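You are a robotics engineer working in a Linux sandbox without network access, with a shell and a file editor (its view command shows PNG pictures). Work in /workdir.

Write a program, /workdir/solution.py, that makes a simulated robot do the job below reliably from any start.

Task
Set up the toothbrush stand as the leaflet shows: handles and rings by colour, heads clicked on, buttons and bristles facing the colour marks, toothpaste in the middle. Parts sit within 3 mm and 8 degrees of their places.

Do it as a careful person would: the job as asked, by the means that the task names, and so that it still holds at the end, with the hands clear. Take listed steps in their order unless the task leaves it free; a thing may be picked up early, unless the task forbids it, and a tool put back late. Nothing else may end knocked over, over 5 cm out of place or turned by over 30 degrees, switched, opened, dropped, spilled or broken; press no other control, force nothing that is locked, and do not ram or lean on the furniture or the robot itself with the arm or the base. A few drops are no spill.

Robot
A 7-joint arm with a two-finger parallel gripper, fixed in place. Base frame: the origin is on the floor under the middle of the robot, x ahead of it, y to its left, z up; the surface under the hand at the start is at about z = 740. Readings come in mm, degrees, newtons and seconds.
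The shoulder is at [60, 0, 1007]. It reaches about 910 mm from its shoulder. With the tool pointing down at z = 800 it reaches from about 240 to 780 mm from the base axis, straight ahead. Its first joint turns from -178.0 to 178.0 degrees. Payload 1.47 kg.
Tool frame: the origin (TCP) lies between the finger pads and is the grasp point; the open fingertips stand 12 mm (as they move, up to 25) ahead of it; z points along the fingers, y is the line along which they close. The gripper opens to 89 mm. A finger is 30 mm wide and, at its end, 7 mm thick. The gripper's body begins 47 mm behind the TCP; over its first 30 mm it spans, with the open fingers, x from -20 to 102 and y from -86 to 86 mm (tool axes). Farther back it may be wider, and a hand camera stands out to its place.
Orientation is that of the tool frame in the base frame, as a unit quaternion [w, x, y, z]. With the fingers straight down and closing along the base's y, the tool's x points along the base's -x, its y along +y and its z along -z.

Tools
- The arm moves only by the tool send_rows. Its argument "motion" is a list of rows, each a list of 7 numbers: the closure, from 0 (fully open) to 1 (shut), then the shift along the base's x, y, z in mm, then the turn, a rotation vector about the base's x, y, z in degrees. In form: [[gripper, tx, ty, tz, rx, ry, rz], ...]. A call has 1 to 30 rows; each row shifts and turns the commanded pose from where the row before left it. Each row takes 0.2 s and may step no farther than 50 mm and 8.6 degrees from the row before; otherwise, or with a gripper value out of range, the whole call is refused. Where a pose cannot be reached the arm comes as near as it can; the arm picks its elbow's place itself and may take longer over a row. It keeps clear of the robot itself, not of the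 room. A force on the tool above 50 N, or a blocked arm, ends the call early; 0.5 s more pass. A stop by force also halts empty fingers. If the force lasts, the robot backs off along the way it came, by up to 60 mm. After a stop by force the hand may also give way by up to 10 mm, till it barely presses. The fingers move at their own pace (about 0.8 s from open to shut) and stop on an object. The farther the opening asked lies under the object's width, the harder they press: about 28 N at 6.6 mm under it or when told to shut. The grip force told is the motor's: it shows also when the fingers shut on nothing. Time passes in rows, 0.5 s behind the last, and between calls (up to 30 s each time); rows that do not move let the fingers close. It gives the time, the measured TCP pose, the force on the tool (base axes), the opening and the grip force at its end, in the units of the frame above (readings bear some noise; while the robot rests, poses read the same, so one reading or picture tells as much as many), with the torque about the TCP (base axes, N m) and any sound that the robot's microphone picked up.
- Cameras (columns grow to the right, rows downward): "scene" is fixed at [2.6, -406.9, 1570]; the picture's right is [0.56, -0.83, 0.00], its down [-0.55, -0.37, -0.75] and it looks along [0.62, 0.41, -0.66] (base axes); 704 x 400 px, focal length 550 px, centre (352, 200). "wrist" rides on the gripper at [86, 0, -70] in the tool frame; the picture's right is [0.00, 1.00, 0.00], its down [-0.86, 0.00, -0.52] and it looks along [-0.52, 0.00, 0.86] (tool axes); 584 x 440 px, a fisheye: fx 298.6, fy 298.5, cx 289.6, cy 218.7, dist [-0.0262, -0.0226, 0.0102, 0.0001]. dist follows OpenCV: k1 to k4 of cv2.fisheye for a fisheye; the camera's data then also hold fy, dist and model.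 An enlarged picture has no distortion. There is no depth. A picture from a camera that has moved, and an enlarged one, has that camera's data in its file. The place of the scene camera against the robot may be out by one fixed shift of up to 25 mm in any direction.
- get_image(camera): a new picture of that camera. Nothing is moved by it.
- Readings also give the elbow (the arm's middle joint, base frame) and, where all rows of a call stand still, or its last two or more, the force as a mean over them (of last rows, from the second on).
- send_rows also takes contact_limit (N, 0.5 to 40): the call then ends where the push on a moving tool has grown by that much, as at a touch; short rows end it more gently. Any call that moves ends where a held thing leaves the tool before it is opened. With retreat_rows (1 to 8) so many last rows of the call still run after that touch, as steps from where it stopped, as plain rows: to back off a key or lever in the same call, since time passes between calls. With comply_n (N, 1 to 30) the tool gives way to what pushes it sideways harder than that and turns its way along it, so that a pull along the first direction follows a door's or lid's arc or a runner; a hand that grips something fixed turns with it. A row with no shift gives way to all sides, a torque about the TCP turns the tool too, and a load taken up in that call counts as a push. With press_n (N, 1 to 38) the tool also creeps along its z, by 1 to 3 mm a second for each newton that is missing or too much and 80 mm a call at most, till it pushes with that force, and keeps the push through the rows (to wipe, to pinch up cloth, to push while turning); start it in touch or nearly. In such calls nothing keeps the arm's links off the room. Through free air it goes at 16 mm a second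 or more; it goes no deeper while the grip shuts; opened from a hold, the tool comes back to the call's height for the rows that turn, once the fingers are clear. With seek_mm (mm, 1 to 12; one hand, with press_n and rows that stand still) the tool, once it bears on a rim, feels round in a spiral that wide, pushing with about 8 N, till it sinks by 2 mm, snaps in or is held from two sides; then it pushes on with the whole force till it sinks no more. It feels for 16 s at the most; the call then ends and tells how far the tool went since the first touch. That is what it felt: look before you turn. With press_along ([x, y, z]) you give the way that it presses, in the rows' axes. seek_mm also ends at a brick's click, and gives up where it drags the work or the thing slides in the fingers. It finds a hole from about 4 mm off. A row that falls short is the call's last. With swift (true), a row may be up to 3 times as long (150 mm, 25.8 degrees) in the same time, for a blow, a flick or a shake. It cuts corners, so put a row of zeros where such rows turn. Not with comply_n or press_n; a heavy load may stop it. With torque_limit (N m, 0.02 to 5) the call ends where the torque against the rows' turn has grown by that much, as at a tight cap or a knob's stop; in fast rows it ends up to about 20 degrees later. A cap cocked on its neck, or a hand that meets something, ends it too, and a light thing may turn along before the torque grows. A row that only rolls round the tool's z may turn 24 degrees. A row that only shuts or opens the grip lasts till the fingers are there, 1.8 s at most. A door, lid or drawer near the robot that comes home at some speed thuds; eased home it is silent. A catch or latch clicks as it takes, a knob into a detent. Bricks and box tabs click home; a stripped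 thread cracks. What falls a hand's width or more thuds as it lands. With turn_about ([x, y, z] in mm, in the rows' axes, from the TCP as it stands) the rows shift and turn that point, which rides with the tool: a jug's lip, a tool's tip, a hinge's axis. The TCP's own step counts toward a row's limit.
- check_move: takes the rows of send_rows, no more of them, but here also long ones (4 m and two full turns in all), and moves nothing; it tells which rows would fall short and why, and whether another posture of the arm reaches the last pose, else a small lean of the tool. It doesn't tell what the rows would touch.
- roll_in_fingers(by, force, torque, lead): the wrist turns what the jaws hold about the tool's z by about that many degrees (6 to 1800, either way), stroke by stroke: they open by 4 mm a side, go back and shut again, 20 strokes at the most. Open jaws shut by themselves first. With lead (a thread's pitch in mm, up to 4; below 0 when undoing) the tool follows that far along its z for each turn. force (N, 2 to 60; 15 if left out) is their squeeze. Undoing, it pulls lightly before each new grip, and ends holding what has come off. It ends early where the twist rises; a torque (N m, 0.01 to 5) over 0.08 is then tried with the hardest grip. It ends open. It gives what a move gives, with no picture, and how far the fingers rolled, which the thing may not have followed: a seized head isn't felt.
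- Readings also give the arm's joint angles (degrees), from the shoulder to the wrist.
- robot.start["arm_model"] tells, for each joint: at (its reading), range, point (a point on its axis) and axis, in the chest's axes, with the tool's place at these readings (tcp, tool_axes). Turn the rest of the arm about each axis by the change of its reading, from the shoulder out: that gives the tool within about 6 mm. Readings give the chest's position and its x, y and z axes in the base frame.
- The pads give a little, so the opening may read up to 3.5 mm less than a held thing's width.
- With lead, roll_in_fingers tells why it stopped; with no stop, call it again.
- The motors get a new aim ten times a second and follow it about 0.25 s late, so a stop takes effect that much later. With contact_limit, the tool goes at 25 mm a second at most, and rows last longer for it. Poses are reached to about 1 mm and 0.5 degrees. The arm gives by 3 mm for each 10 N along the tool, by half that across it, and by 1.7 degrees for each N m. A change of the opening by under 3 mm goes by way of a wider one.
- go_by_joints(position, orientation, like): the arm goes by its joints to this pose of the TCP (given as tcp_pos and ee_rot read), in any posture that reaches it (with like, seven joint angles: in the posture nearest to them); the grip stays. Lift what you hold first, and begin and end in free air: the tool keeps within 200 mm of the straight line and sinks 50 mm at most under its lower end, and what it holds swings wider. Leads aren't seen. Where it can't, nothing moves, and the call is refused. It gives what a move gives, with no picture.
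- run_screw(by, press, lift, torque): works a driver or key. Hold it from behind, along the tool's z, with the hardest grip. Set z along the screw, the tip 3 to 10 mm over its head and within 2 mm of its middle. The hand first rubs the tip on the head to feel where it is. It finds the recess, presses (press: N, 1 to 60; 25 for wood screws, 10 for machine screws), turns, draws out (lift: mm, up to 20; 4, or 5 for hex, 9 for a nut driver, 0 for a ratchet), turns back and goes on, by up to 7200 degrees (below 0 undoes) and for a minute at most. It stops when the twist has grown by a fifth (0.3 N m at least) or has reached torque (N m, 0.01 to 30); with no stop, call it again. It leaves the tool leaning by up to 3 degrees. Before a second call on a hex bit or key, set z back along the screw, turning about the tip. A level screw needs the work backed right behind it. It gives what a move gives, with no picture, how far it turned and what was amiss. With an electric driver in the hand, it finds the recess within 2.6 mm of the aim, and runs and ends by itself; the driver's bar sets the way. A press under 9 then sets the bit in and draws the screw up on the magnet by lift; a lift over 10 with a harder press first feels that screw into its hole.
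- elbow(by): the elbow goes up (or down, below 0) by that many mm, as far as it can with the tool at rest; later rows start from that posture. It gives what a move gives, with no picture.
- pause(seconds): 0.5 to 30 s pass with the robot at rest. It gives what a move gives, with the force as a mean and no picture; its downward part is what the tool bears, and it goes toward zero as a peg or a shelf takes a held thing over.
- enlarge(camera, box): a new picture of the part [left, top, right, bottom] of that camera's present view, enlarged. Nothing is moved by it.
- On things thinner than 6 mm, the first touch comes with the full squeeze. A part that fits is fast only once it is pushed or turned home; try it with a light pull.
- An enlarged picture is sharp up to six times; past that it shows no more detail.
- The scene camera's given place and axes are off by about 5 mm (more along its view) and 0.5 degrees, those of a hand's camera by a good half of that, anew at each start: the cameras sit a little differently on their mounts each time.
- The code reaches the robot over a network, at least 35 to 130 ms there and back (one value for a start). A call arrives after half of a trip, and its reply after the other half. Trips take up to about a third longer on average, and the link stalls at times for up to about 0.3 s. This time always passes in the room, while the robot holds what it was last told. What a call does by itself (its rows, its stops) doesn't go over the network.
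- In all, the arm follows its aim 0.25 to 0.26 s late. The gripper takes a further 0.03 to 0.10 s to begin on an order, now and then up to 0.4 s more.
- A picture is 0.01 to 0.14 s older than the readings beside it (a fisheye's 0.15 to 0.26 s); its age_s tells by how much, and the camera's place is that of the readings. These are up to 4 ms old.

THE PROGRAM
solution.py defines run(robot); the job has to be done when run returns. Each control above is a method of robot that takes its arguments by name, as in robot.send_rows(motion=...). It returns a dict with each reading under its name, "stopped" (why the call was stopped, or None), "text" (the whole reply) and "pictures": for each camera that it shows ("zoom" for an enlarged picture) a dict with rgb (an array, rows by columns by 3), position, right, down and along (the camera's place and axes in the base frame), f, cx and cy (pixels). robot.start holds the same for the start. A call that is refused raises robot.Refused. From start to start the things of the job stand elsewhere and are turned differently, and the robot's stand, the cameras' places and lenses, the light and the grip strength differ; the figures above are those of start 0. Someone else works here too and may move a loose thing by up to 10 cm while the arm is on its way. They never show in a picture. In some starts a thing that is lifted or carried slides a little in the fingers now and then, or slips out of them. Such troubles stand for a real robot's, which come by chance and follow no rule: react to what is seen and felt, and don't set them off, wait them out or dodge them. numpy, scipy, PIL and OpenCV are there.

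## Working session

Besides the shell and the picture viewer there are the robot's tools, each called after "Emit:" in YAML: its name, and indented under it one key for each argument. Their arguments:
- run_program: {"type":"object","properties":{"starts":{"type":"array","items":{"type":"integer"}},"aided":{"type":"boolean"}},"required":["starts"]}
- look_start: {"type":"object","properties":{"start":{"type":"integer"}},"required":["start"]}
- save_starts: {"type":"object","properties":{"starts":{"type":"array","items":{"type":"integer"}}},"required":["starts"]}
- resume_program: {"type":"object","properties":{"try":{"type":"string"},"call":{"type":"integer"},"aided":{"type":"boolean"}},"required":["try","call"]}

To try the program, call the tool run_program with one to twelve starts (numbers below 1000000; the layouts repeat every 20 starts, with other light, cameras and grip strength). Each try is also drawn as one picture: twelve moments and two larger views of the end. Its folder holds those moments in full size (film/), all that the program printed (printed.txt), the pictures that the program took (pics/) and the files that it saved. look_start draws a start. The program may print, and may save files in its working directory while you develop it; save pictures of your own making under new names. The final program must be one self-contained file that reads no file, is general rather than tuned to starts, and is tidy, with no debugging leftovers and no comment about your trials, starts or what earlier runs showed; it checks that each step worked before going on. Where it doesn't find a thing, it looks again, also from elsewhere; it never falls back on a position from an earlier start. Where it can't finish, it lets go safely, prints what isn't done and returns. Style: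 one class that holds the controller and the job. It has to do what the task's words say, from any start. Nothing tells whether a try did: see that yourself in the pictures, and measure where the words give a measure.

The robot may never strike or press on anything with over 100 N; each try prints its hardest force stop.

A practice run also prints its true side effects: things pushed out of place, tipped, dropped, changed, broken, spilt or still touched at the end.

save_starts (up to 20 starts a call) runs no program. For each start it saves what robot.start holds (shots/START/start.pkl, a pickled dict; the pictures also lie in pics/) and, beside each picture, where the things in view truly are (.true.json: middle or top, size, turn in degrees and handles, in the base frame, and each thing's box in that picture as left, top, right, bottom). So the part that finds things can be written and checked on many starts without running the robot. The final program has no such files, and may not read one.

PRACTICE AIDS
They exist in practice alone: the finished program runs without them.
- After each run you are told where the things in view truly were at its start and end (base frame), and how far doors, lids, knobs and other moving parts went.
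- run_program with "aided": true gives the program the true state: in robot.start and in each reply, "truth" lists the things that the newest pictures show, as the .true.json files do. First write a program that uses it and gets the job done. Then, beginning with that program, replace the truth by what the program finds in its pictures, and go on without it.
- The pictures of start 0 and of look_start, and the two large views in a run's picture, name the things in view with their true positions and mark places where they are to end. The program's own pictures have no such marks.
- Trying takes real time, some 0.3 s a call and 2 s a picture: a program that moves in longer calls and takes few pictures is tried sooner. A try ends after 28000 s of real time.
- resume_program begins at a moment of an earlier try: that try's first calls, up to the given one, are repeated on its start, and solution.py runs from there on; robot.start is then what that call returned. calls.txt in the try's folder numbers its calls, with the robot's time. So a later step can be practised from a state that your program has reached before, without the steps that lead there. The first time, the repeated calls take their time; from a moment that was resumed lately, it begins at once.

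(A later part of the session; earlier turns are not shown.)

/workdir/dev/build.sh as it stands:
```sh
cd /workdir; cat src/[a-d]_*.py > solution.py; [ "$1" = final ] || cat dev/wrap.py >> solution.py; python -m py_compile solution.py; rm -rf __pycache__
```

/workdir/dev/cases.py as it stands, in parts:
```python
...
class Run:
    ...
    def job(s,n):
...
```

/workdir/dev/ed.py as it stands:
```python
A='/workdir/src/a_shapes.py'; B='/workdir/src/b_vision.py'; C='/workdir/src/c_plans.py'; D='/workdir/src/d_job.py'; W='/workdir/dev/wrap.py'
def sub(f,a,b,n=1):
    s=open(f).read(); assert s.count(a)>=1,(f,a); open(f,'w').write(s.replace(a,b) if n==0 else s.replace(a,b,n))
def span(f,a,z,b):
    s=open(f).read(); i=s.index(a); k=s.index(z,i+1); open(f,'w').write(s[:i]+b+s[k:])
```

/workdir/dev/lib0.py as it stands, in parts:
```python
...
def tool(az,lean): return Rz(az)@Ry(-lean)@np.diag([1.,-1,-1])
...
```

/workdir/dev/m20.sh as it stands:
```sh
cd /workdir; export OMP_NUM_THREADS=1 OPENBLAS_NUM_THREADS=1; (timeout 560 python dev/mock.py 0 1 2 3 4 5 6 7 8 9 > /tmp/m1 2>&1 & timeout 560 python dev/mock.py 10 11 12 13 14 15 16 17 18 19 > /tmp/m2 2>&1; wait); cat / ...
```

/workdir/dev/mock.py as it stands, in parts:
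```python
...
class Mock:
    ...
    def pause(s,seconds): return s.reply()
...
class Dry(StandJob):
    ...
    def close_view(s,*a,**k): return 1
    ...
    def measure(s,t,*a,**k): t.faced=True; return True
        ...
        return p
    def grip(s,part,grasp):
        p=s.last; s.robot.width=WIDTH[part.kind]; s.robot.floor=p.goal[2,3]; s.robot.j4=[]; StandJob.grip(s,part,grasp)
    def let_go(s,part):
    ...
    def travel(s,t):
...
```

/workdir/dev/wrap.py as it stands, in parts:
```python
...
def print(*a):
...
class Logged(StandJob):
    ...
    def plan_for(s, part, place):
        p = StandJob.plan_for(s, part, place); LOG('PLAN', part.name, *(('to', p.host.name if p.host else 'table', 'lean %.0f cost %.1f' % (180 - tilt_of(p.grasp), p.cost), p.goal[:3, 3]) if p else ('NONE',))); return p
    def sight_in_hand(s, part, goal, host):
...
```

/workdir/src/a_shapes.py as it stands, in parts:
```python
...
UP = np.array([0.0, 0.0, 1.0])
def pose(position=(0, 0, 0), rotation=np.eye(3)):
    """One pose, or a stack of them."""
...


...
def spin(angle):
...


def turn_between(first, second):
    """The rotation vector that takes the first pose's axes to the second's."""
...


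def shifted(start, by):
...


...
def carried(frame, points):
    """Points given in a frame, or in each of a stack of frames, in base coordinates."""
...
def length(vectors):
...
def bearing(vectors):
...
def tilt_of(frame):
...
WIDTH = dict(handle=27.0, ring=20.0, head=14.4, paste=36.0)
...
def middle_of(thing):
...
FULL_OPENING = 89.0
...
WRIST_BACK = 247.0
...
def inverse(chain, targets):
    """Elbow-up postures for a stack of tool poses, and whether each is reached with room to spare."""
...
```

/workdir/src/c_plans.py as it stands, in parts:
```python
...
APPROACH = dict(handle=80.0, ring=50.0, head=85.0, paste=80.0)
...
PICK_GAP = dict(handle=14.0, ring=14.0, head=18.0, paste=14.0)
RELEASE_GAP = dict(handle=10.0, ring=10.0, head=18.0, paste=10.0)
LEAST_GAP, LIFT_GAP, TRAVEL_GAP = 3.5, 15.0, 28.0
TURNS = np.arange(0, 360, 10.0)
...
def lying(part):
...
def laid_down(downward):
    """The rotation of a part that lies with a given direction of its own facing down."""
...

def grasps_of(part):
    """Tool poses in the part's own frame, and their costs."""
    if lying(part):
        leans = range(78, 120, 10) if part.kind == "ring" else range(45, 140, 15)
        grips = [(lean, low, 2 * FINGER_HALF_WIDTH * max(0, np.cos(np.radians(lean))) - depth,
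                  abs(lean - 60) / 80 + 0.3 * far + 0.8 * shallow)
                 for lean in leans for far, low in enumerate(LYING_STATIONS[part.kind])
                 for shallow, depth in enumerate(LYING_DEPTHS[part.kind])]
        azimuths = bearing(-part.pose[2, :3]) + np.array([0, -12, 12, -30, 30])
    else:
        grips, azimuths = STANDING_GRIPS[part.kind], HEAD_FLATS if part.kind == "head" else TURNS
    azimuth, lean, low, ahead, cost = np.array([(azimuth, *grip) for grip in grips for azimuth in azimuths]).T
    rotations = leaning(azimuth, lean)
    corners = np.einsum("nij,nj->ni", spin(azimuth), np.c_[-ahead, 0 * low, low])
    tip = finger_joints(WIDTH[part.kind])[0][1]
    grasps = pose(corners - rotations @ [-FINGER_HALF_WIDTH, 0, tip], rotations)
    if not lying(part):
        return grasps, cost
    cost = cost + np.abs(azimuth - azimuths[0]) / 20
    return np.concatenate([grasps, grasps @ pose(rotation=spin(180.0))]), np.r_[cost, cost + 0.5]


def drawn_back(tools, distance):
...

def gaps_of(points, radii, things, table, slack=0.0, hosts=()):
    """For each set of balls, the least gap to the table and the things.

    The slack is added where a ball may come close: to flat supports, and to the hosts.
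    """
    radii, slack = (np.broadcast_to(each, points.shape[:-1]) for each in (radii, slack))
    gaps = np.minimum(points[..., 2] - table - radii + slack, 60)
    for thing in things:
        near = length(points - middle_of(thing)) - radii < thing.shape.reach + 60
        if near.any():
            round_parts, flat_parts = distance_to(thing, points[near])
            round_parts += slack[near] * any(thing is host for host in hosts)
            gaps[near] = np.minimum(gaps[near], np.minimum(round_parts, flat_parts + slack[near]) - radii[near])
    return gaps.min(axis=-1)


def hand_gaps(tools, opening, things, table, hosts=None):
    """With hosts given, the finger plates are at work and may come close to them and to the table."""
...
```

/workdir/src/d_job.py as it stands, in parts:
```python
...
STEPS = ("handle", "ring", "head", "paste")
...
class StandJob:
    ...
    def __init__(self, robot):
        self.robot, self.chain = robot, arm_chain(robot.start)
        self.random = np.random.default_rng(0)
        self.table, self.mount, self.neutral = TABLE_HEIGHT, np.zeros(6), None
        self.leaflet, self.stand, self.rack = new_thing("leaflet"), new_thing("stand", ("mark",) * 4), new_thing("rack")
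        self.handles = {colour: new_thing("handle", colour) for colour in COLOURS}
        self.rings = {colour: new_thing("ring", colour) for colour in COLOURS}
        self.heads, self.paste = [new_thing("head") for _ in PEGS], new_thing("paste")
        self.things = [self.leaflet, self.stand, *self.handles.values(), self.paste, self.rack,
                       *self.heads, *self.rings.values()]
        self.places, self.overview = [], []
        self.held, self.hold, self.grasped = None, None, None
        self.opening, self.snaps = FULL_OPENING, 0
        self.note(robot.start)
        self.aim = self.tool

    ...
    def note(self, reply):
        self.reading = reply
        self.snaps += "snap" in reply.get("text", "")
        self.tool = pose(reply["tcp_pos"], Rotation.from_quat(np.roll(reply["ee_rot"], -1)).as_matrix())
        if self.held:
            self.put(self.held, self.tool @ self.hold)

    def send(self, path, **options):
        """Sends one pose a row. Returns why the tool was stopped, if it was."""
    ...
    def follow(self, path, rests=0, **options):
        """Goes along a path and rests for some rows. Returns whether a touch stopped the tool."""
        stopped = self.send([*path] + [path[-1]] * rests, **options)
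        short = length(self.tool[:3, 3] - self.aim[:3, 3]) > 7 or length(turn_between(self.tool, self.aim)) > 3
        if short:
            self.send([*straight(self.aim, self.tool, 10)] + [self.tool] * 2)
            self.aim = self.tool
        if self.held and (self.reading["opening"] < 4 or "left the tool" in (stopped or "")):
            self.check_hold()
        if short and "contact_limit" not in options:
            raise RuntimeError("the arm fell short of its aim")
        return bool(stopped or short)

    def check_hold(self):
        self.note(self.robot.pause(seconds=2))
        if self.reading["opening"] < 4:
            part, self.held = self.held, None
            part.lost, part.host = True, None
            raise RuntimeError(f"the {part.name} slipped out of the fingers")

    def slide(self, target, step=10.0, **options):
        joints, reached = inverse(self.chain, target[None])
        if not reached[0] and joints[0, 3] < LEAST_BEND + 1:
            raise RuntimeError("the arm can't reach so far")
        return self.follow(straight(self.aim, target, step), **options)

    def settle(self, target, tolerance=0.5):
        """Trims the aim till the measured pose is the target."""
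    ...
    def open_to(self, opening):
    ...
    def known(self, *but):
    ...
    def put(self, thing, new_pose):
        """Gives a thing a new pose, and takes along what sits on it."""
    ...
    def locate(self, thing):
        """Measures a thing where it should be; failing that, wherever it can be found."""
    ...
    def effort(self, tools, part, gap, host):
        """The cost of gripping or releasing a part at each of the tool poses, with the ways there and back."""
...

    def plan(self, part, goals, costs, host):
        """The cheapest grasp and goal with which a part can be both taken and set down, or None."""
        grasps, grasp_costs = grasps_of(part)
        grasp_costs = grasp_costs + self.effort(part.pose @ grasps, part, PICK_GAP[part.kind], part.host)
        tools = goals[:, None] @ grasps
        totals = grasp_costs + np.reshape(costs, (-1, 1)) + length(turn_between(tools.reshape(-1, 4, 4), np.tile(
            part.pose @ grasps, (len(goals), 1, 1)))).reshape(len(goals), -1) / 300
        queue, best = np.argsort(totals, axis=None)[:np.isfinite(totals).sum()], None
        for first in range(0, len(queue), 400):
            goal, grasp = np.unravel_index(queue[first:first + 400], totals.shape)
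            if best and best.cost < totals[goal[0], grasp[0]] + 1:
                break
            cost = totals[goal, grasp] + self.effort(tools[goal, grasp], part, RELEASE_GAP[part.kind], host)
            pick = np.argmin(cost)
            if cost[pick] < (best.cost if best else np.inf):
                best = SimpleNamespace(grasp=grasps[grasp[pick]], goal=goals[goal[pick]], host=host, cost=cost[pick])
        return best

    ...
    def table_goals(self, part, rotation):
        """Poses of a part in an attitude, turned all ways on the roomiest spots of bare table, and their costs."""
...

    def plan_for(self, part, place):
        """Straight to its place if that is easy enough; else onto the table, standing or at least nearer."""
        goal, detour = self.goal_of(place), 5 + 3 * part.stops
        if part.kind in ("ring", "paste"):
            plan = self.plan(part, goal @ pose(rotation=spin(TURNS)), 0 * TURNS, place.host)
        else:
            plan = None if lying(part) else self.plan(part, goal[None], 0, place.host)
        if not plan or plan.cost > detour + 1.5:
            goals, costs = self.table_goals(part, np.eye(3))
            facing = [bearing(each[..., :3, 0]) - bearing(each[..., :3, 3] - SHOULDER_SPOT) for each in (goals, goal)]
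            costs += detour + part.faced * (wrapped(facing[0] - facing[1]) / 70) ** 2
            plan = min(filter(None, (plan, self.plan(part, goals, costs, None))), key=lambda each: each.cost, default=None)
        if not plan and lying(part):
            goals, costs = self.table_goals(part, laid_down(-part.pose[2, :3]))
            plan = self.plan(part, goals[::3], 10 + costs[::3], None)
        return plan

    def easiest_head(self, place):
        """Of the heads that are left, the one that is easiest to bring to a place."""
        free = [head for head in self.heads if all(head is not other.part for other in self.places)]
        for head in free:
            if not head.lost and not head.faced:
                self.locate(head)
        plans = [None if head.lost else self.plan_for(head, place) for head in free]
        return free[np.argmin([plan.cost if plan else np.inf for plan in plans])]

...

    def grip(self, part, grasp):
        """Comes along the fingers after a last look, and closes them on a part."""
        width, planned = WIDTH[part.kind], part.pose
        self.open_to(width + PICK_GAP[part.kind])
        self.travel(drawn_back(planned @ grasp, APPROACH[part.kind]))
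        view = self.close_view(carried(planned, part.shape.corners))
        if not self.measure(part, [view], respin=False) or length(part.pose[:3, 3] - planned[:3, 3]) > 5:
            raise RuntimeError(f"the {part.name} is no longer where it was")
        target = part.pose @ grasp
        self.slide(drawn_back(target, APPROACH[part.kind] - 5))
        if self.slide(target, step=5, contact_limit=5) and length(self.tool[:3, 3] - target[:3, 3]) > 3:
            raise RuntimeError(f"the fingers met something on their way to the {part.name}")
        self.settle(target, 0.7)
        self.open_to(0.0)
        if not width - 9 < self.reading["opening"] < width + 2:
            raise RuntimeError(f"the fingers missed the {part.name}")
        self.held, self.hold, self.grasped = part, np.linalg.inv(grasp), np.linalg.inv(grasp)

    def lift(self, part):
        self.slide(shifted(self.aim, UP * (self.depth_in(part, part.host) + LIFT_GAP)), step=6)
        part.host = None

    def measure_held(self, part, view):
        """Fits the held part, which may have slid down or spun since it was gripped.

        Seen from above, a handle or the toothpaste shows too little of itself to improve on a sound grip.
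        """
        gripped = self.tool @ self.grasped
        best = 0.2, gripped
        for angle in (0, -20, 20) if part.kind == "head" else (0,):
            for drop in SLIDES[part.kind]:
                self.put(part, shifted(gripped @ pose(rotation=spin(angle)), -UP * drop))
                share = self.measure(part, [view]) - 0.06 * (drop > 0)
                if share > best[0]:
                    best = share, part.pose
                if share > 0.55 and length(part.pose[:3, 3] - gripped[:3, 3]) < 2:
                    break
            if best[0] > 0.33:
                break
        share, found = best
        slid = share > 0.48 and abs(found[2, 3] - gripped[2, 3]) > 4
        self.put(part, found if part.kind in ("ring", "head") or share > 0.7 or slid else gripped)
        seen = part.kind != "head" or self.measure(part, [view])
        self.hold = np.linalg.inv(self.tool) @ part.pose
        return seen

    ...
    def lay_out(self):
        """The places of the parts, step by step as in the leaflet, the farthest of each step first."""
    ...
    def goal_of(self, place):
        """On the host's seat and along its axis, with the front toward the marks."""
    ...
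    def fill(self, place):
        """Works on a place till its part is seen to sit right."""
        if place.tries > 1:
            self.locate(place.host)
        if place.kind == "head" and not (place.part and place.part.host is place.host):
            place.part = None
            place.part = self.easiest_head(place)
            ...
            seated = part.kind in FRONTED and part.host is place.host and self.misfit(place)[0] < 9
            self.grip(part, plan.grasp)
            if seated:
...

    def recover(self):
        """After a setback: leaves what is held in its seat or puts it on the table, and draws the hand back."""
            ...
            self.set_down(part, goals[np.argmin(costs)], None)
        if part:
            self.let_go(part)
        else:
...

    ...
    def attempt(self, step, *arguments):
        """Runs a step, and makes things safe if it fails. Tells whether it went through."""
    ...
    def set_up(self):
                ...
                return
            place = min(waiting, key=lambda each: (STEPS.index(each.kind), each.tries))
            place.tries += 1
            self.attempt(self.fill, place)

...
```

View /workdir/view/a.png

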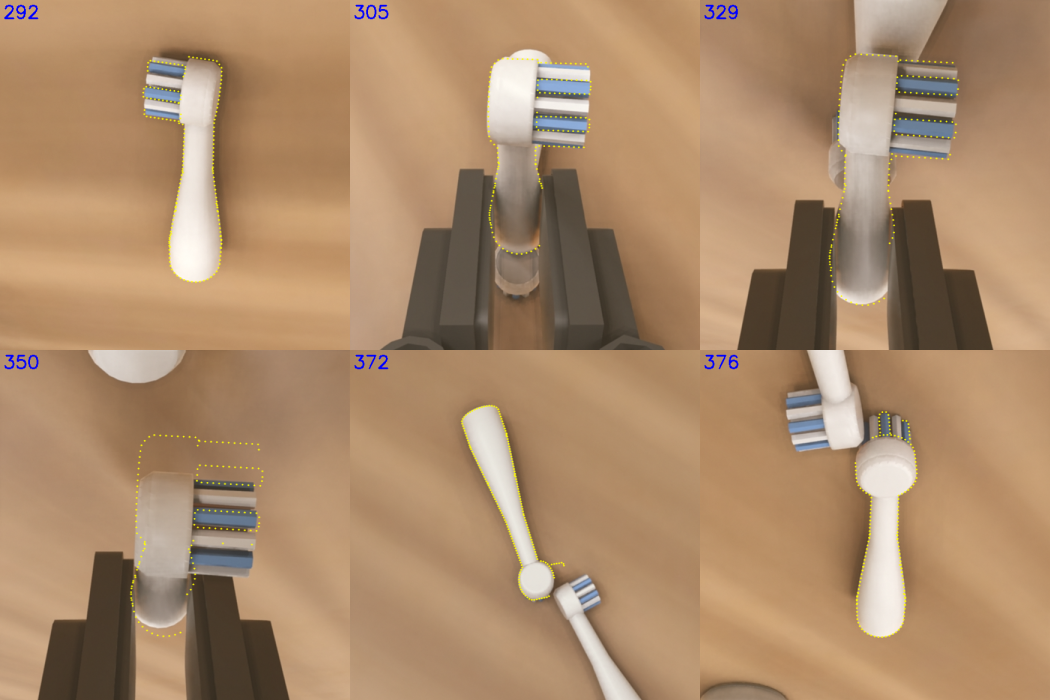

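```bash
cd /workdir; cp -r src src_019; cat > /tmp/e1.py <<'E'
exec(open('/workdir/dev/ed.py').read())
# 1 in-hand look
sub(D,'''        Seen from above, a handle or the toothpaste shows too little of itself to improve on a sound grip.''',
'''        Seen from above, the toothpaste shows too little of itself to improve on a sound grip.''')
sub(D,'''found if part.kind in ("ring", "head") or share > 0.7 or slid else gripped''','''found if part.kind != "paste" or share > 0.7 or slid else gripped''')
# 2 caught by the thin end
sub(D,'''        if self.held and (self.reading["opening"] < 4 or "left the tool" in (stopped or "")):
            self.check_hold()''','''        if self.held and (self.reading["opening"] < self.least_opening or "left the tool" in (stopped or "")):
            self.check_hold()''')
span(D,'    def check_hold(self):','    def slide(','''    def check_hold(self):
        """Notes a part that has slipped out of the fingers, or down till they hold it by its thin end."""
        self.note(self.robot.pause(seconds=2))
        part, self.aim = self.held, self.tool
        if self.reading["opening"] < 1.5:
            self.held, part.lost, part.host = None, True, None
            raise RuntimeError(f"the {part.name} slipped out of the fingers")
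        if self.reading["opening"] < self.least_opening:
            self.hold, self.least_opening = shifted(self.hold, -45 * self.hold[:3, 2]), 1.5
            raise RuntimeError(f"the {part.name} slid down in the fingers")

''')
sub(D,'''        self.held, self.hold, self.grasped = None, None, None
''','''        self.held, self.hold, self.grasped, self.least_opening = None, None, None, 0.0
''')
span(D,'    def recover(self):','        if part:\n            self.let_go','''    def put_aside(self, part):
        """Lowers the held part over bare table till it touches, however it hangs in the fingers."""
        options = [self.table_goals(part, rotation) for rotation in (np.eye(3), laid_down(self.hold[2, :3]))]
        goals, costs = (np.concatenate(each) for each in zip(*options))
        tools = goals @ np.linalg.inv(self.hold)
        costs += self.effort(tools, part, RELEASE_GAP[part.kind], None) + length(turn_between(tools, self.aim)) / 100
        self.travel(shifted(tools[np.argmin(costs)], UP * 40))
        self.slide(shifted(self.aim, -UP * 70), step=3, contact_limit=4)
        self.put(part, goals[np.argmin(costs)])

    def recover(self):
        """After a setback: leaves what is held in its seat or puts it on the table, and draws the hand back."""
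        part = self.held
        if part and not part.host:
            self.put_aside(part)
''')
# 3 second leg
sub(C,'''def grasps_of(part):
    """Tool poses in the part's own frame, and their costs."""
    if lying(part):''','''def grasps_of(part, standing=False):
    """Tool poses in the part's own frame, and their costs: for the part as it rests, or once it stands."""
    standing = standing or not lying(part)
    if not standing:''')
sub(C,'''    if not lying(part):
        return grasps, cost''','''    if standing:
        return grasps, cost''')
sub(C,'''def gaps_of(points''','''def askew(tools, angle):
    """Tool poses turned about the vertical through the fingertips."""
    return drawn_back(pose(drawn_back(tools, -20)[..., :3, 3], spin(angle) @ tools[..., :3, :3]), 20)


def pick_gap(part, slant):
    return PICK_GAP[part.kind] + 0.75 * abs(slant)


def gaps_of(points''')
span(D,'    def plan(self, part','        tools = goals[:, None] @ grasps','''    def plan(self, part, goals, costs, host, slant=0.0):
        """The cheapest grasp and goal with which a part can be both taken and set down, or None.

        With a slant the fingers come askew, and the part swings into line as they close.
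        """
        grasps, grasp_costs = grasps_of(part)
        grasp_costs += self.effort(askew(part.pose @ grasps, slant), part, pick_gap(part, slant), part.host)
''')
sub(D,'''                best = SimpleNamespace(grasp=grasps[grasp[pick]], goal=goals[goal[pick]], host=host, cost=cost[pick])''',
'''                best = SimpleNamespace(grasp=grasps[grasp[pick]], slant=slant, goal=goals[goal[pick]], host=host,
                                       cost=cost[pick])''')
span(D,'    def plan_for(self','    def easiest_head','''    def onward_costs(self, part, stops, place):
        """For each pose on the table, the cost of bringing a part from there to its place."""
        if not part.faced:
            return 1.0
        grasps, costs = grasps_of(part, standing=True)
        costs += self.effort(self.goal_of(place) @ grasps, part, RELEASE_GAP[part.kind], place.host)
        best = np.argsort(costs)[:6]
        efforts = self.effort((stops[:, None] @ grasps[best]).reshape(-1, 4, 4), part, PICK_GAP[part.kind], None)
        return (efforts.reshape(len(stops), -1) + costs[best]).min(axis=1)

    def plan_for(self, part, place):
        """Straight to its place if that is easy enough; else onto the table, standing or at least nearer."""
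        goal, detour = self.goal_of(place), 4 + 3 * part.stops
        if part.kind in ("ring", "paste"):
            plan = self.plan(part, goal @ pose(rotation=spin(TURNS)), 0 * TURNS, place.host)
        else:
            plan = None if lying(part) else self.plan(part, goal[None], 0, place.host)
        if not plan or plan.cost > detour + 2.5:
            stops, costs = self.table_goals(part, np.eye(3))
            other = self.plan(part, stops, costs + detour + self.onward_costs(part, stops, place), None)
            plan = other if other and (not plan or other.cost < plan.cost) else plan
        for slant in (0, 25, -25, 50, -50):
            if not plan and lying(part):
                stops, costs = self.table_goals(part, laid_down(-part.pose[2, :3]))
                plan = self.plan(part, stops[::3], 10 + costs[::3], None, slant)
        return plan

''')
span(D,'    def grip(self','    def lift(','''    def grip(self, part, plan):
        """Comes along the fingers after a last look, and closes them on a part."""
        width, planned = WIDTH[part.kind], part.pose
        self.open_to(min(width + pick_gap(part, plan.slant), FULL_OPENING))
        self.travel(drawn_back(askew(planned @ plan.grasp, plan.slant), APPROACH[part.kind]))
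        view = self.close_view(carried(planned, part.shape.corners))
        if not self.measure(part, [view], respin=False) or length(part.pose[:3, 3] - planned[:3, 3]) > 5:
            raise RuntimeError(f"the {part.name} is no longer where it was")
        target = askew(part.pose @ plan.grasp, plan.slant)
        self.slide(drawn_back(target, APPROACH[part.kind] - 5))
        touched = self.slide(target, step=5, contact_limit=5)
        if touched and length(self.tool[:3, 3] - target[:3, 3]) > (5 if lying(part) else 3):
            raise RuntimeError(f"the fingers met something on their way to the {part.name}")
        self.settle(target, 0.7)
        self.open_to(0.0)
        if not width - 9 < self.reading["opening"] < width + 2:
            raise RuntimeError(f"the fingers missed the {part.name}")
        self.held, self.least_opening = part, self.reading["opening"] - 0.3 * width
        self.hold = self.grasped = np.linalg.inv(plan.grasp)

''')
sub(D,'self.grip(part, plan.grasp)','self.grip(part, plan)')
sub(D,'''(STEPS.index(each.kind), each.tries))
            place.tries += 1
            self.attempt(self.fill, place)''','''(STEPS.index(each.kind), each.tries // 3))
            place.tries += 1
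            if not self.attempt(self.fill, place) and place.kind == "head" and place.part and place.part.lost:
                self.attempt(self.locate, place.part)''')
sub(D,'''        if place.tries > 1:
            self.locate(place.host)''','''        if self.held:
            self.recover()
        if place.tries > 1:
            self.locate(place.host)''')
sub('/workdir/dev/mock.py','def grip(s,part,grasp):\n        p=s.last;','def grip(s,part,grasp):\n        p=s.last=grasp;')
sub(W,"'lean %.0f cost %.1f' % (180 - tilt_of(p.grasp), p.cost)","'lean %.0f slant %.0f cost %.1f' % (180 - tilt_of(p.grasp), p.slant, p.cost)")
E
python /tmp/e1.py && sh dev/build.sh; cat dev/common.py; grep -h -o 'op [0-9.]*' runs/019*/log.txt | awk '{print int($2*2)/2}' | sort -n | uniq -c | head -40 | tr '\n' ';'; grep -n "can't be gripped" -B8 runs/019_start39/log.txt | grep -v '   \.' | head -12 | cut -c1-200
```

```text
import pickle,glob,time,sys,os
sys.path.insert(0,'/workdir/dev')
for _f in sorted(glob.glob('/workdir/src/[a-d]_*.py')): exec(compile(open(_f).read(),_f,'exec'))
from mont import mont
np.set_printoptions(precision=2,suppress=True,linewidth=170)
def qR(q): return Rotation.from_quat([q[1],q[2],q[3],q[0]]).as_matrix()
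def oldview(p,neutral,mount=np.zeros(6)):
    v=new_view(p,neutral,pose(p['tcp'],qR(p['rot'])),p['opening']); aim_view(v,mount); return v
def overlay(v,things,others=()):
    im=v.picture['rgb'][...,::-1].copy()
    for t in things:
        pts,n,c=outline(v,t,[o for o in others if o is not t])
        for u in project(v,pts): cv2.circle(im,tuple(np.round(u*16).astype(int)),14,(0,255,255) if t.kind!='stand' else (255,255,0),-1,cv2.LINE_AA,4)
    return im
def wire(v,things):
    im=v.picture['rgb'][...,::-1].copy(); num,dr=draw(v,things)
    own=np.array([id(o)%9973+1 for o,*_ in dr]+[0])[num].astype(np.float32)
    im[cv2.morphologyEx(own,cv2.MORPH_GRADIENT,np.ones((2,2)))>0]=(0,255,255); return im
     41 0;      2 0.5;     43 4;     18 11;     59 11.5;     24 12;     47 12.5;    394 13;     32 13.5;     95 17.5;    130 18;     72 18.5;     82 19;    103 19.5;     74 21;     41 21.5;     16 22.5;     32 23;    194 23.5;     66 24;     66 25;     36 29.5;     94 30;     26 30.5;     96 31.5;    408 32;    415 32.5;     40 33;     74 33.5;     67 34;      8 34.5;     28 35.5;     31 36;    204 36.5;     46 37;      6 40;    194 40.5;     63 41;     17 45.5;     83 46;499-M182 head  P100 f1503 ok q 0.90 0.76 moved [ 0.8 -0.2 -0.1] [ 3.9 15.8 -0.1]  err [ 0.4 -1.7  0.8] yaw 0 tilt 90/91
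503-M184 head  P101 f1654 ok q 0.84 0.74 moved [-0.1 -0.1 -0.2] [ 0.8 -0.6  0.3]  err [ 0.5 -1.9  0.1] yaw 0 tilt 91/91
504-G 466 [] leaflet 0.47/0.7 stand 0.49/0.7 paste 0.70/0.9 rack 0.58/0.7 head 0.64/0.9
505-PLAN head NONE
506:PRINT Setback: the head can't be gripped where it is.
--
694-M256 head  P143 f1821 ok q 0.86 0.77 moved [ 0.4  0.3 -0.2] [-0.4  0.5 -0.1]  err [ 0.4 -1.9  0.9] yaw 0 tilt 91/91
697-M258 head  P144 f1823 ok q 0.84 0.76 moved [-0.1  0.  -0.1] [ 0.7 -0.5  0.2] faced err [ 0.4 -2.   0.3] yaw 0 tilt 91/91
698-G 661 [] leaflet 0.48/0.7 stand 0.43/0.7 paste 0.70/0.9 rack 0.63/0.8 head 0.63/0.9
699-PLAN head NONE
700:PRINT Setback: the head can't be gripped where it is.
--
```

```bash
cd /workdir; cat > /tmp/e2.py <<'E'
exec(open('/workdir/dev/ed.py').read())
sub(D,'''        self.put(part, goals[np.argmin(costs)])
''','''        self.put(part, goals[np.argmin(costs)])
        part.faced = False
''')
E
python /tmp/e2.py; sh dev/build.sh; grep -v '^   \.' runs/019_start54/log.txt | grep -n 'PLAN\|PRINT\|^M.*head' | sed -n '1,200p' | grep -B1 PLAN | tail -50 | cut -c1-170; cat > /tmp/s2.py <<'E'
exec(open('/workdir/dev/cases.py').read())
wood_round=lambda spots,*a: np.ones(len(spots))
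r=Run('019_start39'); j,t,V,c=r.job(258); t.pose=c['result']; j.lay_out()
pl=[p for p in j.places if p.kind=='head'][0]
t0=time.time(); p=j.plan_for(t,pl); print(t.pose[:3,3],t.pose[:3,2],time.time()-t0, p and (p.slant,p.cost,180-tilt_of(p.grasp),p.goal[:3,3]))
E
export OMP_NUM_THREADS=1 OPENBLAS_NUM_THREADS=1; timeout 200 python /tmp/s2.py
```

```text
148:PLAN head to teal handle lean 20 cost 1.2 [780.7  79.7 911.4]
--
153:M222 head on handle P115 f1609 ok q 0.74 0.42 moved [ 0.1 -0.1  0.2] [ 0.   0.5 -0.6] faced err [0.5 0.3 0.4] yaw -0 tilt 0/0
155:PLAN head to purple handle lean 40 cost 3.2 [650.4  94.8 911.4]
156:PLAN head to table lean 20 cost 8.2 [532.7 -83.4 740. ]
157:M224 head on rack P116 f1823 ok q 0.78 0.58 moved [0.3 0.4 0. ] [ 0.   0.  -0.7] faced err [ 0.4  1.4 -0.3] yaw 0 tilt 0/0
159:PLAN head to purple handle lean 40 cost 3.3 [650.4  94.8 911.4]
--
162:PRINT Setback: the head slipped out of the fingers.
163:PLAN head to orange handle lean 20 cost 1.6 [588.3 101.7 911.4]
164:M228 head on rack P119 f1821 ok q 0.75 0.54 moved [0.2 1.4 0. ] [ 0.  0. -1.] faced err [-0.1  0.8 -0.3] yaw 0 tilt 0/0
166:PLAN head to orange handle lean 20 cost 1.6 [588.3 101.7 911.4]
--
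176:M254 head  P129 f1536 ok q 0.81 0.61 moved [-0.4 -0.1  0.7] [3.6 0.8 0.5]  err [ 0.4  1.6 -1.1] yaw -0 tilt 89/87
178:PLAN head to table lean 105 cost 12.2 [ 514.7 -114.5  747.2]
--
182:M263 head  P134 f1823 ok q 0.88 0.51 moved [ 0.  -0.1 -0.7] [ 1.5 -0.1  0.1]  err [-0.   1.8 -2.4] yaw -0 tilt 88/87
184:PLAN head to table lean 60 cost 14.2 [572.1 -90.3 740. ]
--
187:M270 head  P138 f1823 ok q 0.81 0.26 moved [ 0.9 -0.1 -0. ] [ 0.  -0.   1.5] faced err [ 0.9  1.4 -0.3] yaw 1 tilt 0/0
189:PLAN head to table lean 20 cost 16.0 [532.7 -83.4 740. ]
--
192:M280 head  P142 f1821 ok q 0.82 0.32 moved [ 1.2 -0.4 -0. ] [-0.   0.  -0.8] faced err [ 1.2  1.  -0.3] yaw -1 tilt 0/0
194:PLAN head to table lean 20 cost 19.1 [532.7 -83.4 740. ]
--
197:M287 head  P146 f1821 ok q 0.75 0.39 moved [ 0.9 -0.1 -0. ] [-0.  0. -1.] faced err [ 1.   0.3 -0.3] yaw -1 tilt 0/0
199:PLAN head to table lean 20 cost 22.1 [532.7 -83.4 740. ]
--
206:M299 head  P154 f1680 ok q 0.81 0.52 moved [-0.1 -0.  -0.1] [ 0.8  1.2 -0.1] faced err [0.9 1.1 0.4] yaw 59 tilt 91/91
208:PLAN head to table lean 75 cost 11.6 [444.5 222.  747.2]
--
211:PRINT Setback: the arm fell short of its aim.
213:PLAN head to table lean 20 cost 25.1 [532.7 -83.4 740. ]
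214:M305 head  P158 f1823 ok q 0.75 0.38 moved [ 1.3 -0.5 -0. ] [-0.  0. -1.] faced err [ 0.3 -0.1 -0.3] yaw -1 tilt 0/0
216:PLAN head to table lean 20 cost 25.1 [532.7 -83.4 740. ]
--
219:M312 head  P162 f1823 ok q 0.74 0.38 moved [ 1.4 -0.1 -0. ] [-0.  0. -1.] faced err [ 0.5  0.4 -0.3] yaw -0 tilt 0/0
221:PLAN head to table lean 20 cost 28.1 [532.7 -83.4 740. ]
--
224:M319 head  P166 f1823 ok q 0.75 0.39 moved [ 1.  -0.1 -0. ] [-0.   0.  -0.6] faced err [ 0.   0.4 -0.3] yaw -1 tilt 0/0
226:PLAN head to table lean 20 cost 31.1 [532.7 -83.4 740. ]
--
229:M326 head  P170 f1823 ok q 0.75 0.38 moved [ 1.   0.3 -0. ] [-0.  0. -1.] faced err [ 1.   0.7 -0.3] yaw -1 tilt 0/0
231:PLAN head to table lean 20 cost 34.1 [532.7 -83.4 740. ]
--
234:M333 head  P174 f1823 ok q 0.75 0.39 moved [ 1.  -0.7 -0. ] [-0.   0.  -0.6] faced err [ 1.1 -0.2 -0.3] yaw -1 tilt 0/0
236:PLAN head to table lean 20 cost 37.1 [532.7 -83.4 740. ]
--
243:M345 head  P182 f1569 ok q 0.80 0.51 moved [-0.5  0.2  1.4] [-0.1  0.8 -0.1] faced err [0.2 0.3 0.7] yaw 65 tilt 91/91
245:PLAN head to table lean 75 cost 11.3 [439.7 240.  747.2]
[ 815.49 -150.56  747.6 ] [-0.12 -0.99 -0.03] 0.8735253810882568 None
```

```bash
cd /workdir; cat > /tmp/s2.py <<'E'
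exec(open('/workdir/dev/cases.py').read())
wood_round=lambda spots,*a: np.ones(len(spots))
r=Run('019_start39'); j,t,V,c=r.job(258); t.pose=c['result']; j.lay_out()
g,cs=grasps_of(t)
for slant in (0,25,-25,50,-50,60,-60):
    T=askew(t.pose@g,slant); gap=pick_gap(t,slant)
    w=drawn_back(T,WRIST_BACK)[:,:3,3]; q,ok=inverse(j.chain,T)
    hg=hand_gaps(T,WIDTH['head']+gap,[],j.table,())
    print(slant,'wrist min %.0f'%length(w-j.chain.points[1]).min(),'reach',ok.sum(),'reach&table',(ok&(hg>LEAST_GAP)).sum(),'effort',np.sort(j.effort(T,t,gap,None))[:3], 'bend',q[ok,3].max() if ok.any() else 0)
print([(o.name,middle_of(o).round()) for o in j.known() if length(middle_of(o)-middle_of(t))<250])
r=Run('019_start54'); j,t,V,c=r.job(270); t.pose=c['result']; t.faced=True; j.lay_out()
for pl in [p for p in j.places if p.kind=='head']:
    t0=time.time(); p=j.plan_for(t,pl); print(pl.colour,pl.host.pose[:3,3],any(h.host is pl.host for h in j.heads),time.time()-t0, p and (p.host and p.host.name,p.slant,p.cost,180-tilt_of(p.grasp),p.goal[:3,3],bearing(p.goal[:3,0])))
E
export OMP_NUM_THREADS=1 OPENBLAS_NUM_THREADS=1; timeout 200 python /tmp/s2.py
```

```text
0 wrist min 638 reach 32 reach&table 8 effort [inf inf inf] bend 77.42181988314071
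25 wrist min 607 reach 40 reach&table 20 effort [inf inf inf] bend 84.55306596537706
-25 wrist min 622 reach 36 reach&table 14 effort [inf inf inf] bend 81.55539500525371
50 wrist min 567 reach 44 reach&table 28 effort [inf inf inf] bend 92.43967361547566
-50 wrist min 576 reach 40 reach&table 18 effort [inf inf inf] bend 90.6006098788783
60 wrist min 565 reach 46 reach&table 32 effort [inf inf inf] bend 93.63486971082342
-60 wrist min 563 reach 48 reach&table 26 effort [8.41 8.5  9.55] bend 91.81147160899849
[('leaflet', array([ 926., -315.,  872.])), ('stand', array([722.,   2., 766.])), ('purple handle', array([722., -63., 846.])), ('orange handle', array([ 722., -125.,  846.])), ('rack', array([ 704., -272.,  745.])), ('head', array([ 810., -186.,  748.])), ('purple ring', array([723., -63., 907.])), ('orange ring', array([ 723., -126.,  907.]))]
red [843.22  72.06 762.03] False 2.403573989868164 (None, 0.0, np.float64(17.36341222243338), np.float64(20.0), array([572.1, -90.3, 740. ]), np.float64(-170.0))
teal [782.44  77.98 762.05] True 0.32262420654296875 ('teal handle', 0.0, np.float64(2.2873512567230385), np.float64(40.0), array([782.19,  78.65, 911.45]), np.float64(173.37582062074748))
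purple [651.03  94.33 762.03] False 0.2908766269683838 ('purple handle', 0.0, np.float64(2.4989678352181794), np.float64(20.0), array([650.36,  94.83, 911.43]), np.float64(173.37582062076396))
orange [589.72 100.32 762.03] True 0.2931089401245117 ('orange handle', 0.0, np.float64(2.5763702866344933), np.float64(40.0), array([589.72, 101.32, 911.43]), np.float64(173.37582062073866))
```

```bash
cd /workdir; sed -i 's/for slant in (0, 25, -25, 50, -50):/for slant in (0, 30, -30, 60, -60):/' src/d_job.py; sh dev/build.sh; export OMP_NUM_THREADS=1 OPENBLAS_NUM_THREADS=1; (timeout 560 python dev/mock.py 14 4 0 1 2 > /tmp/m1 2>&1 & timeout 560 python dev/mock.py 19 18 17 16 13 > /tmp/m2 2>&1; wait); cat /tmp/m1 /tmp/m2 | grep -v 'is set up' | sed 's/miss.*drift/drift/; s/ r[0-9]*:0\.[0-9] / /g; s/ r[0-9]*:0\.[0-9] / /g' | cut -c1-250 | tail -30
```

```text
14 86s drift [17 18 18] gap [14 15] h*18:4.9 h30:0.7 h18:0.8 h18:0.3 h18:0.6 r35:2.3 r15:1.5 H*20:7.8 H40:2.4 H*20:6.9 H20:1.6 H40:3.3 H20:1.6 p45:2.0
4 71s drift [18 18 18] gap [14 15] h18:0.3 h*30:5.6 h18:0.5 h18:1.0 h18:0.7 r25:2.3 r15:1.1 r15:1.0 r15:1.3 H20:0.9 H20:0.9 H20:1.1 H20:1.3 p45:1.9
0 76s drift [17 18 91] gap [14 15] h18:0.4 h*18:5.1 h18:0.4 h18:0.4 h45:1.9 r25:2.3 r15:1.0 r15:1.1 r15:1.1 H20:0.9 H20:0.8 H20:0.8 H20:0.9 p45:1.4
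1 84s drift [16 16 32] gap [12 12] h18:0.2 h*30:5.2 h18:0.4 h18:0.2 h30:0.6 r15:1.2 r15:2.1 r15:1.4 r15:1.6 H30:1.3 H20:1.1 H20:1.1 H20:1.2 p30:1.9
2 91s drift [17 17 17] gap [12 13] h30:0.7 h18:0.8 h18:1.1 h18:1.2 r15:1.6 r15:2.8 r15:2.0 r15:1.5 H20:1.0 H20:0.9 H20:1.4 H30:2.1 p45:2.1
19 70s drift [14 15 15] gap [12 13] h18:0.2 h18:0.2 h18:0.6 h18:0.5 r15:1.4 r15:1.6 r15:1.1 H30:2.0 H20:1.9 H20:4.7(48) H20:0.6 p30:2.5
18 94s drift [15 16 17] gap [13 13] h30:2.0 h18:1.3 h*18:5.2 h18:0.7 h18:1.5 r15:1.4 r15:1.3 r15:1.0 r15:1.3 H30:2.1 H20:3.7 H30:1.9 H*20:7.1 H20:1.3 p30:1.9
17 107s drift [16 16 17] gap [14 15] h18:0.5 h18:0.3 h30:4.3(47) h18:0.7 r15:1.3 r15:1.2 r15:1.0 r15:1.6 H30:2.6 H20:1.7(39) H20:1.8 H20:1.5 p45:1.5
16 108s drift [17 18 56] gap [ 6 15] h*18:5.3 h30:0.6 h18:3.0 h18:1.2 h18:0.7 r25:4.4 r15:1.2 r15:1.6 H20:1.6 H20:1.4 H20:1.3 H20:1.3 p45:1.6
13 103s drift [15 16 17] gap [15 15] h18:1.7 h18:1.6 h18:1.4 h30:1.5 r15:1.9 r15:1.1 r15:1.2 r15:1.1 H20:1.4 H20:1.4 H20:1.4 H20:1.4 p30:2.1
```

Emit:
run_program:
  starts: [40,41,42,58,59,74]
  aided: true

```text
start 40: the program ran to its end; ended at 1866 s after 1092 calls; force stops 0; side effects: none; picture: runs/020_start40/film.png
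truly, at the start (base frame, mm): toothbrush stand middle [666.0, 187.0, 766.0], turned -29.0 degrees; toothpaste dispenser middle [602.0, -242.0, 811.0], turned 50.0 degrees; red toothbrush handle middle [739.0, 458.0, 824.0], turned -73.0 degrees; red ring middle [538.0, -133.0, 744.0], turned 160.0 degrees; teal toothbrush handle middle [575.0, 412.0, 824.0], turned -91.0 degrees; teal ring middle [565.0, 38.0, 744.0], turned 109.0 degrees; purple toothbrush handle middle [606.0, 495.0, 824.0], turned -146.0 degrees; purple ring middle [606.0, -98.0, 744.0], turned 86.0 degrees; orange toothbrush handle middle [638.0, 369.0, 824.0], turned -89.0 degrees; orange ring middle [455.0, 88.0, 744.0], turned 97.0 degrees; brush head middle [717.0, 9.0, 786.0], turned -78.0 degrees; brush head middle [727.0, -36.0, 786.0], turned -78.0 degrees; brush head middle [737.0, -81.0, 786.0], turned -78.0 degrees; brush head middle [747.0, -125.0, 786.0], turned -78.0 degrees; brush head rack middle [734.0, -58.0, 751.0], turned -78.0 degrees
truly, at the end (base frame, mm): toothbrush stand middle [666.0, 187.0, 766.0], turned -29.0 degrees; toothpaste dispenser middle [666.0, 188.0, 833.0], turned 102.0 degrees; red toothbrush handle middle [554.0, 248.0, 846.0], turned -28.0 degrees; red ring middle [554.0, 248.0, 906.0], turned 154.0 degrees; teal toothbrush handle middle [608.0, 219.0, 846.0], turned -27.0 degrees; teal ring middle [609.0, 219.0, 906.0], turned 108.0 degrees; purple toothbrush handle middle [724.0, 156.0, 846.0], turned -28.0 degrees; purple ring middle [724.0, 156.0, 906.0], turned 80.0 degrees; orange toothbrush handle middle [779.0, 125.0, 846.0], turned -29.0 degrees; orange ring middle [778.0, 125.0, 906.0], turned 135.0 degrees; brush head middle [607.0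, 218.0, 947.0], turned -29.0 degrees; brush head middle [778.0, 124.0, 947.0], turned -28.0 degrees; brush head middle [724.0, 155.0, 947.0], turned -28.0 degrees; brush head middle [553.0, 246.0, 947.0], turned -29.0 degrees; brush head rack middle [733.0, -57.0, 751.0], turned -78.0 degrees
Setback: the head slipped out of the fingers.
Setback: the head slipped out of the fingers.
Setback: the head still doesn't sit right.
Setback: the paste slipped out of the fingers.
The stand is set up.

start 41: the program ran to its end; ended at 1211 s after 743 calls; force stops 0; side effects: none; picture: runs/020_start41/film.png
truly, at the start (base frame, mm): toothbrush stand middle [739.0, 102.0, 766.0], turned -73.0 degrees; toothpaste dispenser middle [811.0, -263.0, 811.0], turned 148.0 degrees; red toothbrush handle middle [694.0, 489.0, 824.0], turned -49.0 degrees; red ring middle [446.0, -139.0, 744.0], turned -121.0 degrees; teal toothbrush handle middle [592.0, 276.0, 824.0], turned -97.0 degrees; teal ring middle [495.0, 27.0, 744.0], turned -66.0 degrees; purple toothbrush handle middle [704.0, 418.0, 824.0], turned -149.0 degrees; purple ring middle [437.0, -85.0, 744.0], turned -171.0 degrees; orange toothbrush handle middle [648.0, 315.0, 824.0], turned -56.0 degrees; orange ring middle [615.0, 56.0, 744.0], turned -41.0 degrees; brush head middle [661.0, -142.0, 786.0], turned -99.0 degrees; brush head middle [653.0, -187.0, 786.0], turned -99.0 degrees; brush head middle [646.0, -233.0, 786.0], turned -99.0 degrees; brush head middle [639.0, -278.0, 786.0], turned -99.0 degrees; brush head rack middle [651.0, -210.0, 751.0], turned -99.0 degrees
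truly, at the end (base frame, mm): toothbrush stand middle [739.0, 102.0, 766.0], turned -73.0 degrees; toothpaste dispenser middle [738.0, 102.0, 833.0], turned 168.0 degrees; red toothbrush handle middle [702.0, 225.0, 846.0], turned -73.0 degrees; red ring middle [702.0, 224.0, 906.0], turned -144.0 degrees; teal toothbrush handle middle [720.0, 166.0, 846.0], turned -72.0 degrees; teal ring middle [721.0, 166.0, 906.0], turned -78.0 degrees; purple toothbrush handle middle [759.0, 40.0, 846.0], turned -74.0 degrees; purple ring middle [758.0, 39.0, 906.0], turned 153.0 degrees; orange toothbrush handle middle [776.0, -20.0, 846.0], turned -75.0 degrees; orange ring middle [776.0, -21.0, 906.0], turned -12.0 degrees; brush head middle [775.0, -21.0, 947.0], turned -73.0 degrees; brush head middle [757.0, 39.0, 947.0], turned -72.0 degrees; brush head middle [700.0, 224.0, 947.0], turned -72.0 degrees; brush head middle [719.0, 165.0, 947.0], turned -72.0 degrees
Setback: the fingers missed the purple ring.
Setback: the head slipped out of the fingers.
The stand is set up.

start 42: the program ran to its end; ended at 1403 s after 763 calls; force stops 0; side effects: none; picture: runs/020_start42/film.png
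truly, at the start (base frame, mm): toothbrush stand middle [602.0, 97.0, 766.0], turned -2.0 degrees; toothpaste dispenser middle [534.0, -37.0, 811.0], turned 151.0 degrees; red toothbrush handle middle [499.0, 344.0, 824.0], turned -73.0 degrees; red ring middle [592.0, -248.0, 744.0], turned 87.0 degrees; teal toothbrush handle middle [484.0, 207.0, 824.0], turned -111.0 degrees; teal ring middle [465.0, -15.0, 744.0], turned 41.0 degrees; purple toothbrush handle middle [612.0, 386.0, 824.0], turned -104.0 degrees; purple ring middle [409.0, -78.0, 744.0], turned -103.0 degrees; orange toothbrush handle middle [808.0, 155.0, 824.0], turned -107.0 degrees; orange ring middle [607.0, -59.0, 744.0], turned -168.0 degrees; brush head middle [695.0, -192.0, 786.0], turned -61.0 degrees; brush head middle [717.0, -233.0, 786.0], turned -61.0 degrees; brush head middle [739.0, -273.0, 786.0], turned -61.0 degrees; brush head middle [761.0, -313.0, 786.0], turned -61.0 degrees
truly, at the end (base frame, mm): toothbrush stand middle [602.0, 97.0, 766.0], turned -2.0 degrees; toothpaste dispenser middle [601.0, 98.0, 833.0], turned -174.0 degrees; red toothbrush handle middle [473.0, 103.0, 846.0], turned -2.0 degrees; red ring middle [473.0, 103.0, 906.0], turned 101.0 degrees; teal toothbrush handle middle [536.0, 100.0, 846.0], turned -5.0 degrees; teal ring middle [536.0, 100.0, 906.0], turned 62.0 degrees; purple toothbrush handle middle [668.0, 94.0, 846.0], turned -4.0 degrees; purple ring middle [668.0, 94.0, 906.0], turned -146.0 degrees; orange toothbrush handle middle [730.0, 92.0, 846.0], turned -2.0 degrees; orange ring middle [729.0, 93.0, 906.0], turned 157.0 degrees; brush head middle [729.0, 91.0, 947.0], turned -3.0 degrees; brush head middle [667.0, 93.0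, 947.0], turned -2.0 degrees; brush head middle [536.0, 99.0, 947.0], turned -2.0 degrees; brush head middle [473.0, 101.0, 947.0], turned -2.0 degrees; brush head rack middle [728.0, -254.0, 751.0], turned -61.0 degrees
Setback: the purple handle slipped out of the fingers.
Setback: the head slipped out of the fingers.
Setback: the head is nowhere to be seen.
The stand is set up.

start 58: the program ran to its end; ended at 1407 s after 805 calls; force stops 0; side effects: none; picture: runs/020_start58/film.png
truly, at the start (base frame, mm): toothbrush stand middle [755.0, -51.0, 766.0], turned 85.0 degrees; toothpaste dispenser middle [765.0, -291.0, 811.0], turned 38.0 degrees; red toothbrush handle middle [587.0, 245.0, 824.0], turned -90.0 degrees; red ring middle [459.0, -222.0, 744.0], turned -146.0 degrees; teal toothbrush handle middle [571.0, 80.0, 824.0], turned -97.0 degrees; teal ring middle [486.0, -159.0, 744.0], turned 164.0 degrees; purple toothbrush handle middle [736.0, 256.0, 824.0], turned -90.0 degrees; purple ring middle [486.0, -304.0, 744.0], turned 177.0 degrees; orange toothbrush handle middle [681.0, 233.0, 824.0], turned -44.0 degrees; orange ring middle [511.0, 38.0, 744.0], turned 169.0 degrees; brush head middle [603.0, -189.0, 786.0], turned -79.0 degrees; brush head middle [612.0, -234.0, 786.0], turned -79.0 degrees; brush head middle [620.0, -279.0, 786.0], turned -79.0 degrees; brush head middle [629.0, -324.0, 786.0], turned -79.0 degrees
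truly, at the end (base frame, mm): toothbrush stand middle [755.0, -51.0, 766.0], turned 85.0 degrees; toothpaste dispenser middle [755.0, -52.0, 833.0], turned 1.0 degrees; red toothbrush handle middle [744.0, -179.0, 846.0], turned 85.0 degrees; red ring middle [744.0, -179.0, 906.0], turned -174.0 degrees; teal toothbrush handle middle [750.0, -117.0, 846.0], turned 87.0 degrees; teal ring middle [750.0, -117.0, 906.0], turned 140.0 degrees; purple toothbrush handle middle [761.0, 14.0, 846.0], turned 85.0 degrees; purple ring middle [760.0, 15.0, 906.0], turned 177.0 degrees; orange toothbrush handle middle [765.0, 76.0, 846.0], turned 83.0 degrees; orange ring middle [765.0, 76.0, 906.0], turned 125.0 degrees; brush head middle [767.0, 76.0, 947.0], turned 86.0 degrees; brush head middle [746.0, -179.0, 947.0], turned 85.0 degrees; brush head middle [763.0, 14.0, 947.0], turned 86.0 degrees; brush head middle [751.0, -117.0, 947.0], turned 85.0 degrees; brush head rack middle [617.0, -257.0, 751.0], turned -79.0 degrees
Setback: the red handle slipped out of the fingers.
Setback: the purple handle slipped out of the fingers.
Setback: the head slipped out of the fingers.
Setback: the paste slipped out of the fingers.
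The stand is set up.

start 59: the program ran to its end; ended at 1036 s after 647 calls; force stops 0; side effects: none; picture: runs/020_start59/film.png
truly, at the start (base frame, mm): toothbrush stand middle [722.0, 3.0, 766.0], turned -89.0 degrees; toothpaste dispenser middle [624.0, 24.0, 811.0], turned -131.0 degrees; red toothbrush handle middle [618.0, 223.0, 824.0], turned -78.0 degrees; red ring middle [404.0, -222.0, 744.0], turned 92.0 degrees; teal toothbrush handle middle [552.0, 122.0, 824.0], turned -116.0 degrees; teal ring middle [528.0, -217.0, 744.0], turned -12.0 degrees; purple toothbrush handle middle [624.0, 303.0, 824.0], turned -128.0 degrees; purple ring middle [636.0, -156.0, 744.0], turned -22.0 degrees; orange toothbrush handle middle [624.0, 159.0, 824.0], turned -73.0 degrees; orange ring middle [489.0, 16.0, 744.0], turned -172.0 degrees; brush head middle [699.0, -202.0, 786.0], turned -87.0 degrees; brush head middle [701.0, -248.0, 786.0], turned -87.0 degrees; brush head middle [703.0, -294.0, 786.0], turned -87.0 degrees; brush head middle [705.0, -340.0, 786.0], turned -87.0 degrees
truly, at the end (base frame, mm): toothbrush stand middle [722.0, 3.0, 766.0], turned -89.0 degrees; toothpaste dispenser middle [721.0, 3.0, 833.0], turned -83.0 degrees; red toothbrush handle middle [721.0, 131.0, 846.0], turned -90.0 degrees; red ring middle [721.0, 132.0, 906.0], turned 84.0 degrees; teal toothbrush handle middle [721.0, 69.0, 846.0], turned -90.0 degrees; teal ring middle [721.0, 69.0, 906.0], turned -11.0 degrees; purple toothbrush handle middle [722.0, -63.0, 846.0], turned -89.0 degrees; purple ring middle [722.0, -63.0, 906.0], turned -23.0 degrees; orange toothbrush handle middle [724.0, -124.0, 846.0], turned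 -90.0 degrees; orange ring middle [724.0, -125.0, 906.0], turned -153.0 degrees; brush head middle [719.0, 69.0, 947.0], turned -91.0 degrees; brush head middle [721.0, -63.0, 947.0], turned -91.0 degrees; brush head middle [719.0, 131.0, 947.0], turned -94.0 degrees; brush head middle [722.0, -124.0, 947.0], turned -91.0 degrees
Setback: the red ring is no longer where it was.
The stand is set up.

start 74: the program ran to its end; ended at 1465 s after 849 calls; force stops 0; side effects: none; picture: runs/020_start74/film.png
truly, at the start (base frame, mm): toothbrush stand middle [716.0, 85.0, 766.0], turned 173.0 degrees; toothpaste dispenser middle [444.0, -203.0, 811.0], turned -27.0 degrees; red toothbrush handle middle [621.0, 428.0, 824.0], turned -39.0 degrees; red ring middle [511.0, -276.0, 744.0], turned 156.0 degrees; teal toothbrush handle middle [488.0, 226.0, 824.0], turned -71.0 degrees; teal ring middle [599.0, -36.0, 744.0], turned -68.0 degrees; purple toothbrush handle middle [619.0, 340.0, 824.0], turned -139.0 degrees; purple ring middle [615.0, -195.0, 744.0], turned 13.0 degrees; orange toothbrush handle middle [670.0, 282.0, 824.0], turned -88.0 degrees; orange ring middle [651.0, -80.0, 744.0], turned -86.0 degrees; brush head middle [721.0, -199.0, 786.0], turned -83.0 degrees; brush head middle [727.0, -244.0, 786.0], turned -83.0 degrees; brush head middle [733.0, -290.0, 786.0], turned -83.0 degrees; brush head middle [739.0, -335.0, 786.0], turned -83.0 degrees
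truly, at the end (base frame, mm): toothbrush stand middle [716.0, 85.0, 766.0], turned 173.0 degrees; toothpaste dispenser middle [715.0, 85.0, 833.0], turned 10.0 degrees; red toothbrush handle middle [844.0, 70.0, 846.0], turned 173.0 degrees; red ring middle [844.0, 71.0, 906.0], turned 159.0 degrees; teal toothbrush handle middle [781.0, 77.0, 846.0], turned 171.0 degrees; teal ring middle [781.0, 77.0, 906.0], turned -107.0 degrees; purple toothbrush handle middle [650.0, 92.0, 846.0], turned 175.0 degrees; purple ring middle [650.0, 93.0, 906.0], turned 17.0 degrees; orange toothbrush handle middle [589.0, 100.0, 846.0], turned 173.0 degrees; orange ring middle [589.0, 100.0, 906.0], turned -86.0 degrees; brush head middle [844.0, 72.0, 947.0], turned 173.0 degrees; brush head middle [589.0, 101.0, 947.0], turned 174.0 degrees; brush head middle [650.0, 94.0, 947.0], turned 174.0 degrees; brush head middle [740.0, -334.0, 786.0], turned -171.0 degrees; brush head rack middle [731.0, -267.0, 751.0], turned -82.0 degrees
Setback: the head slipped out of the fingers.
Setback: the head slipped out of the fingers.
Setback: the head slipped out of the fingers.
Setback: the head is no longer where it was.
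Setback: the head is no longer where it was.
Setback: the head is no longer where it was.
Setback: the head is no longer where it was.
Not done: teal head.
```

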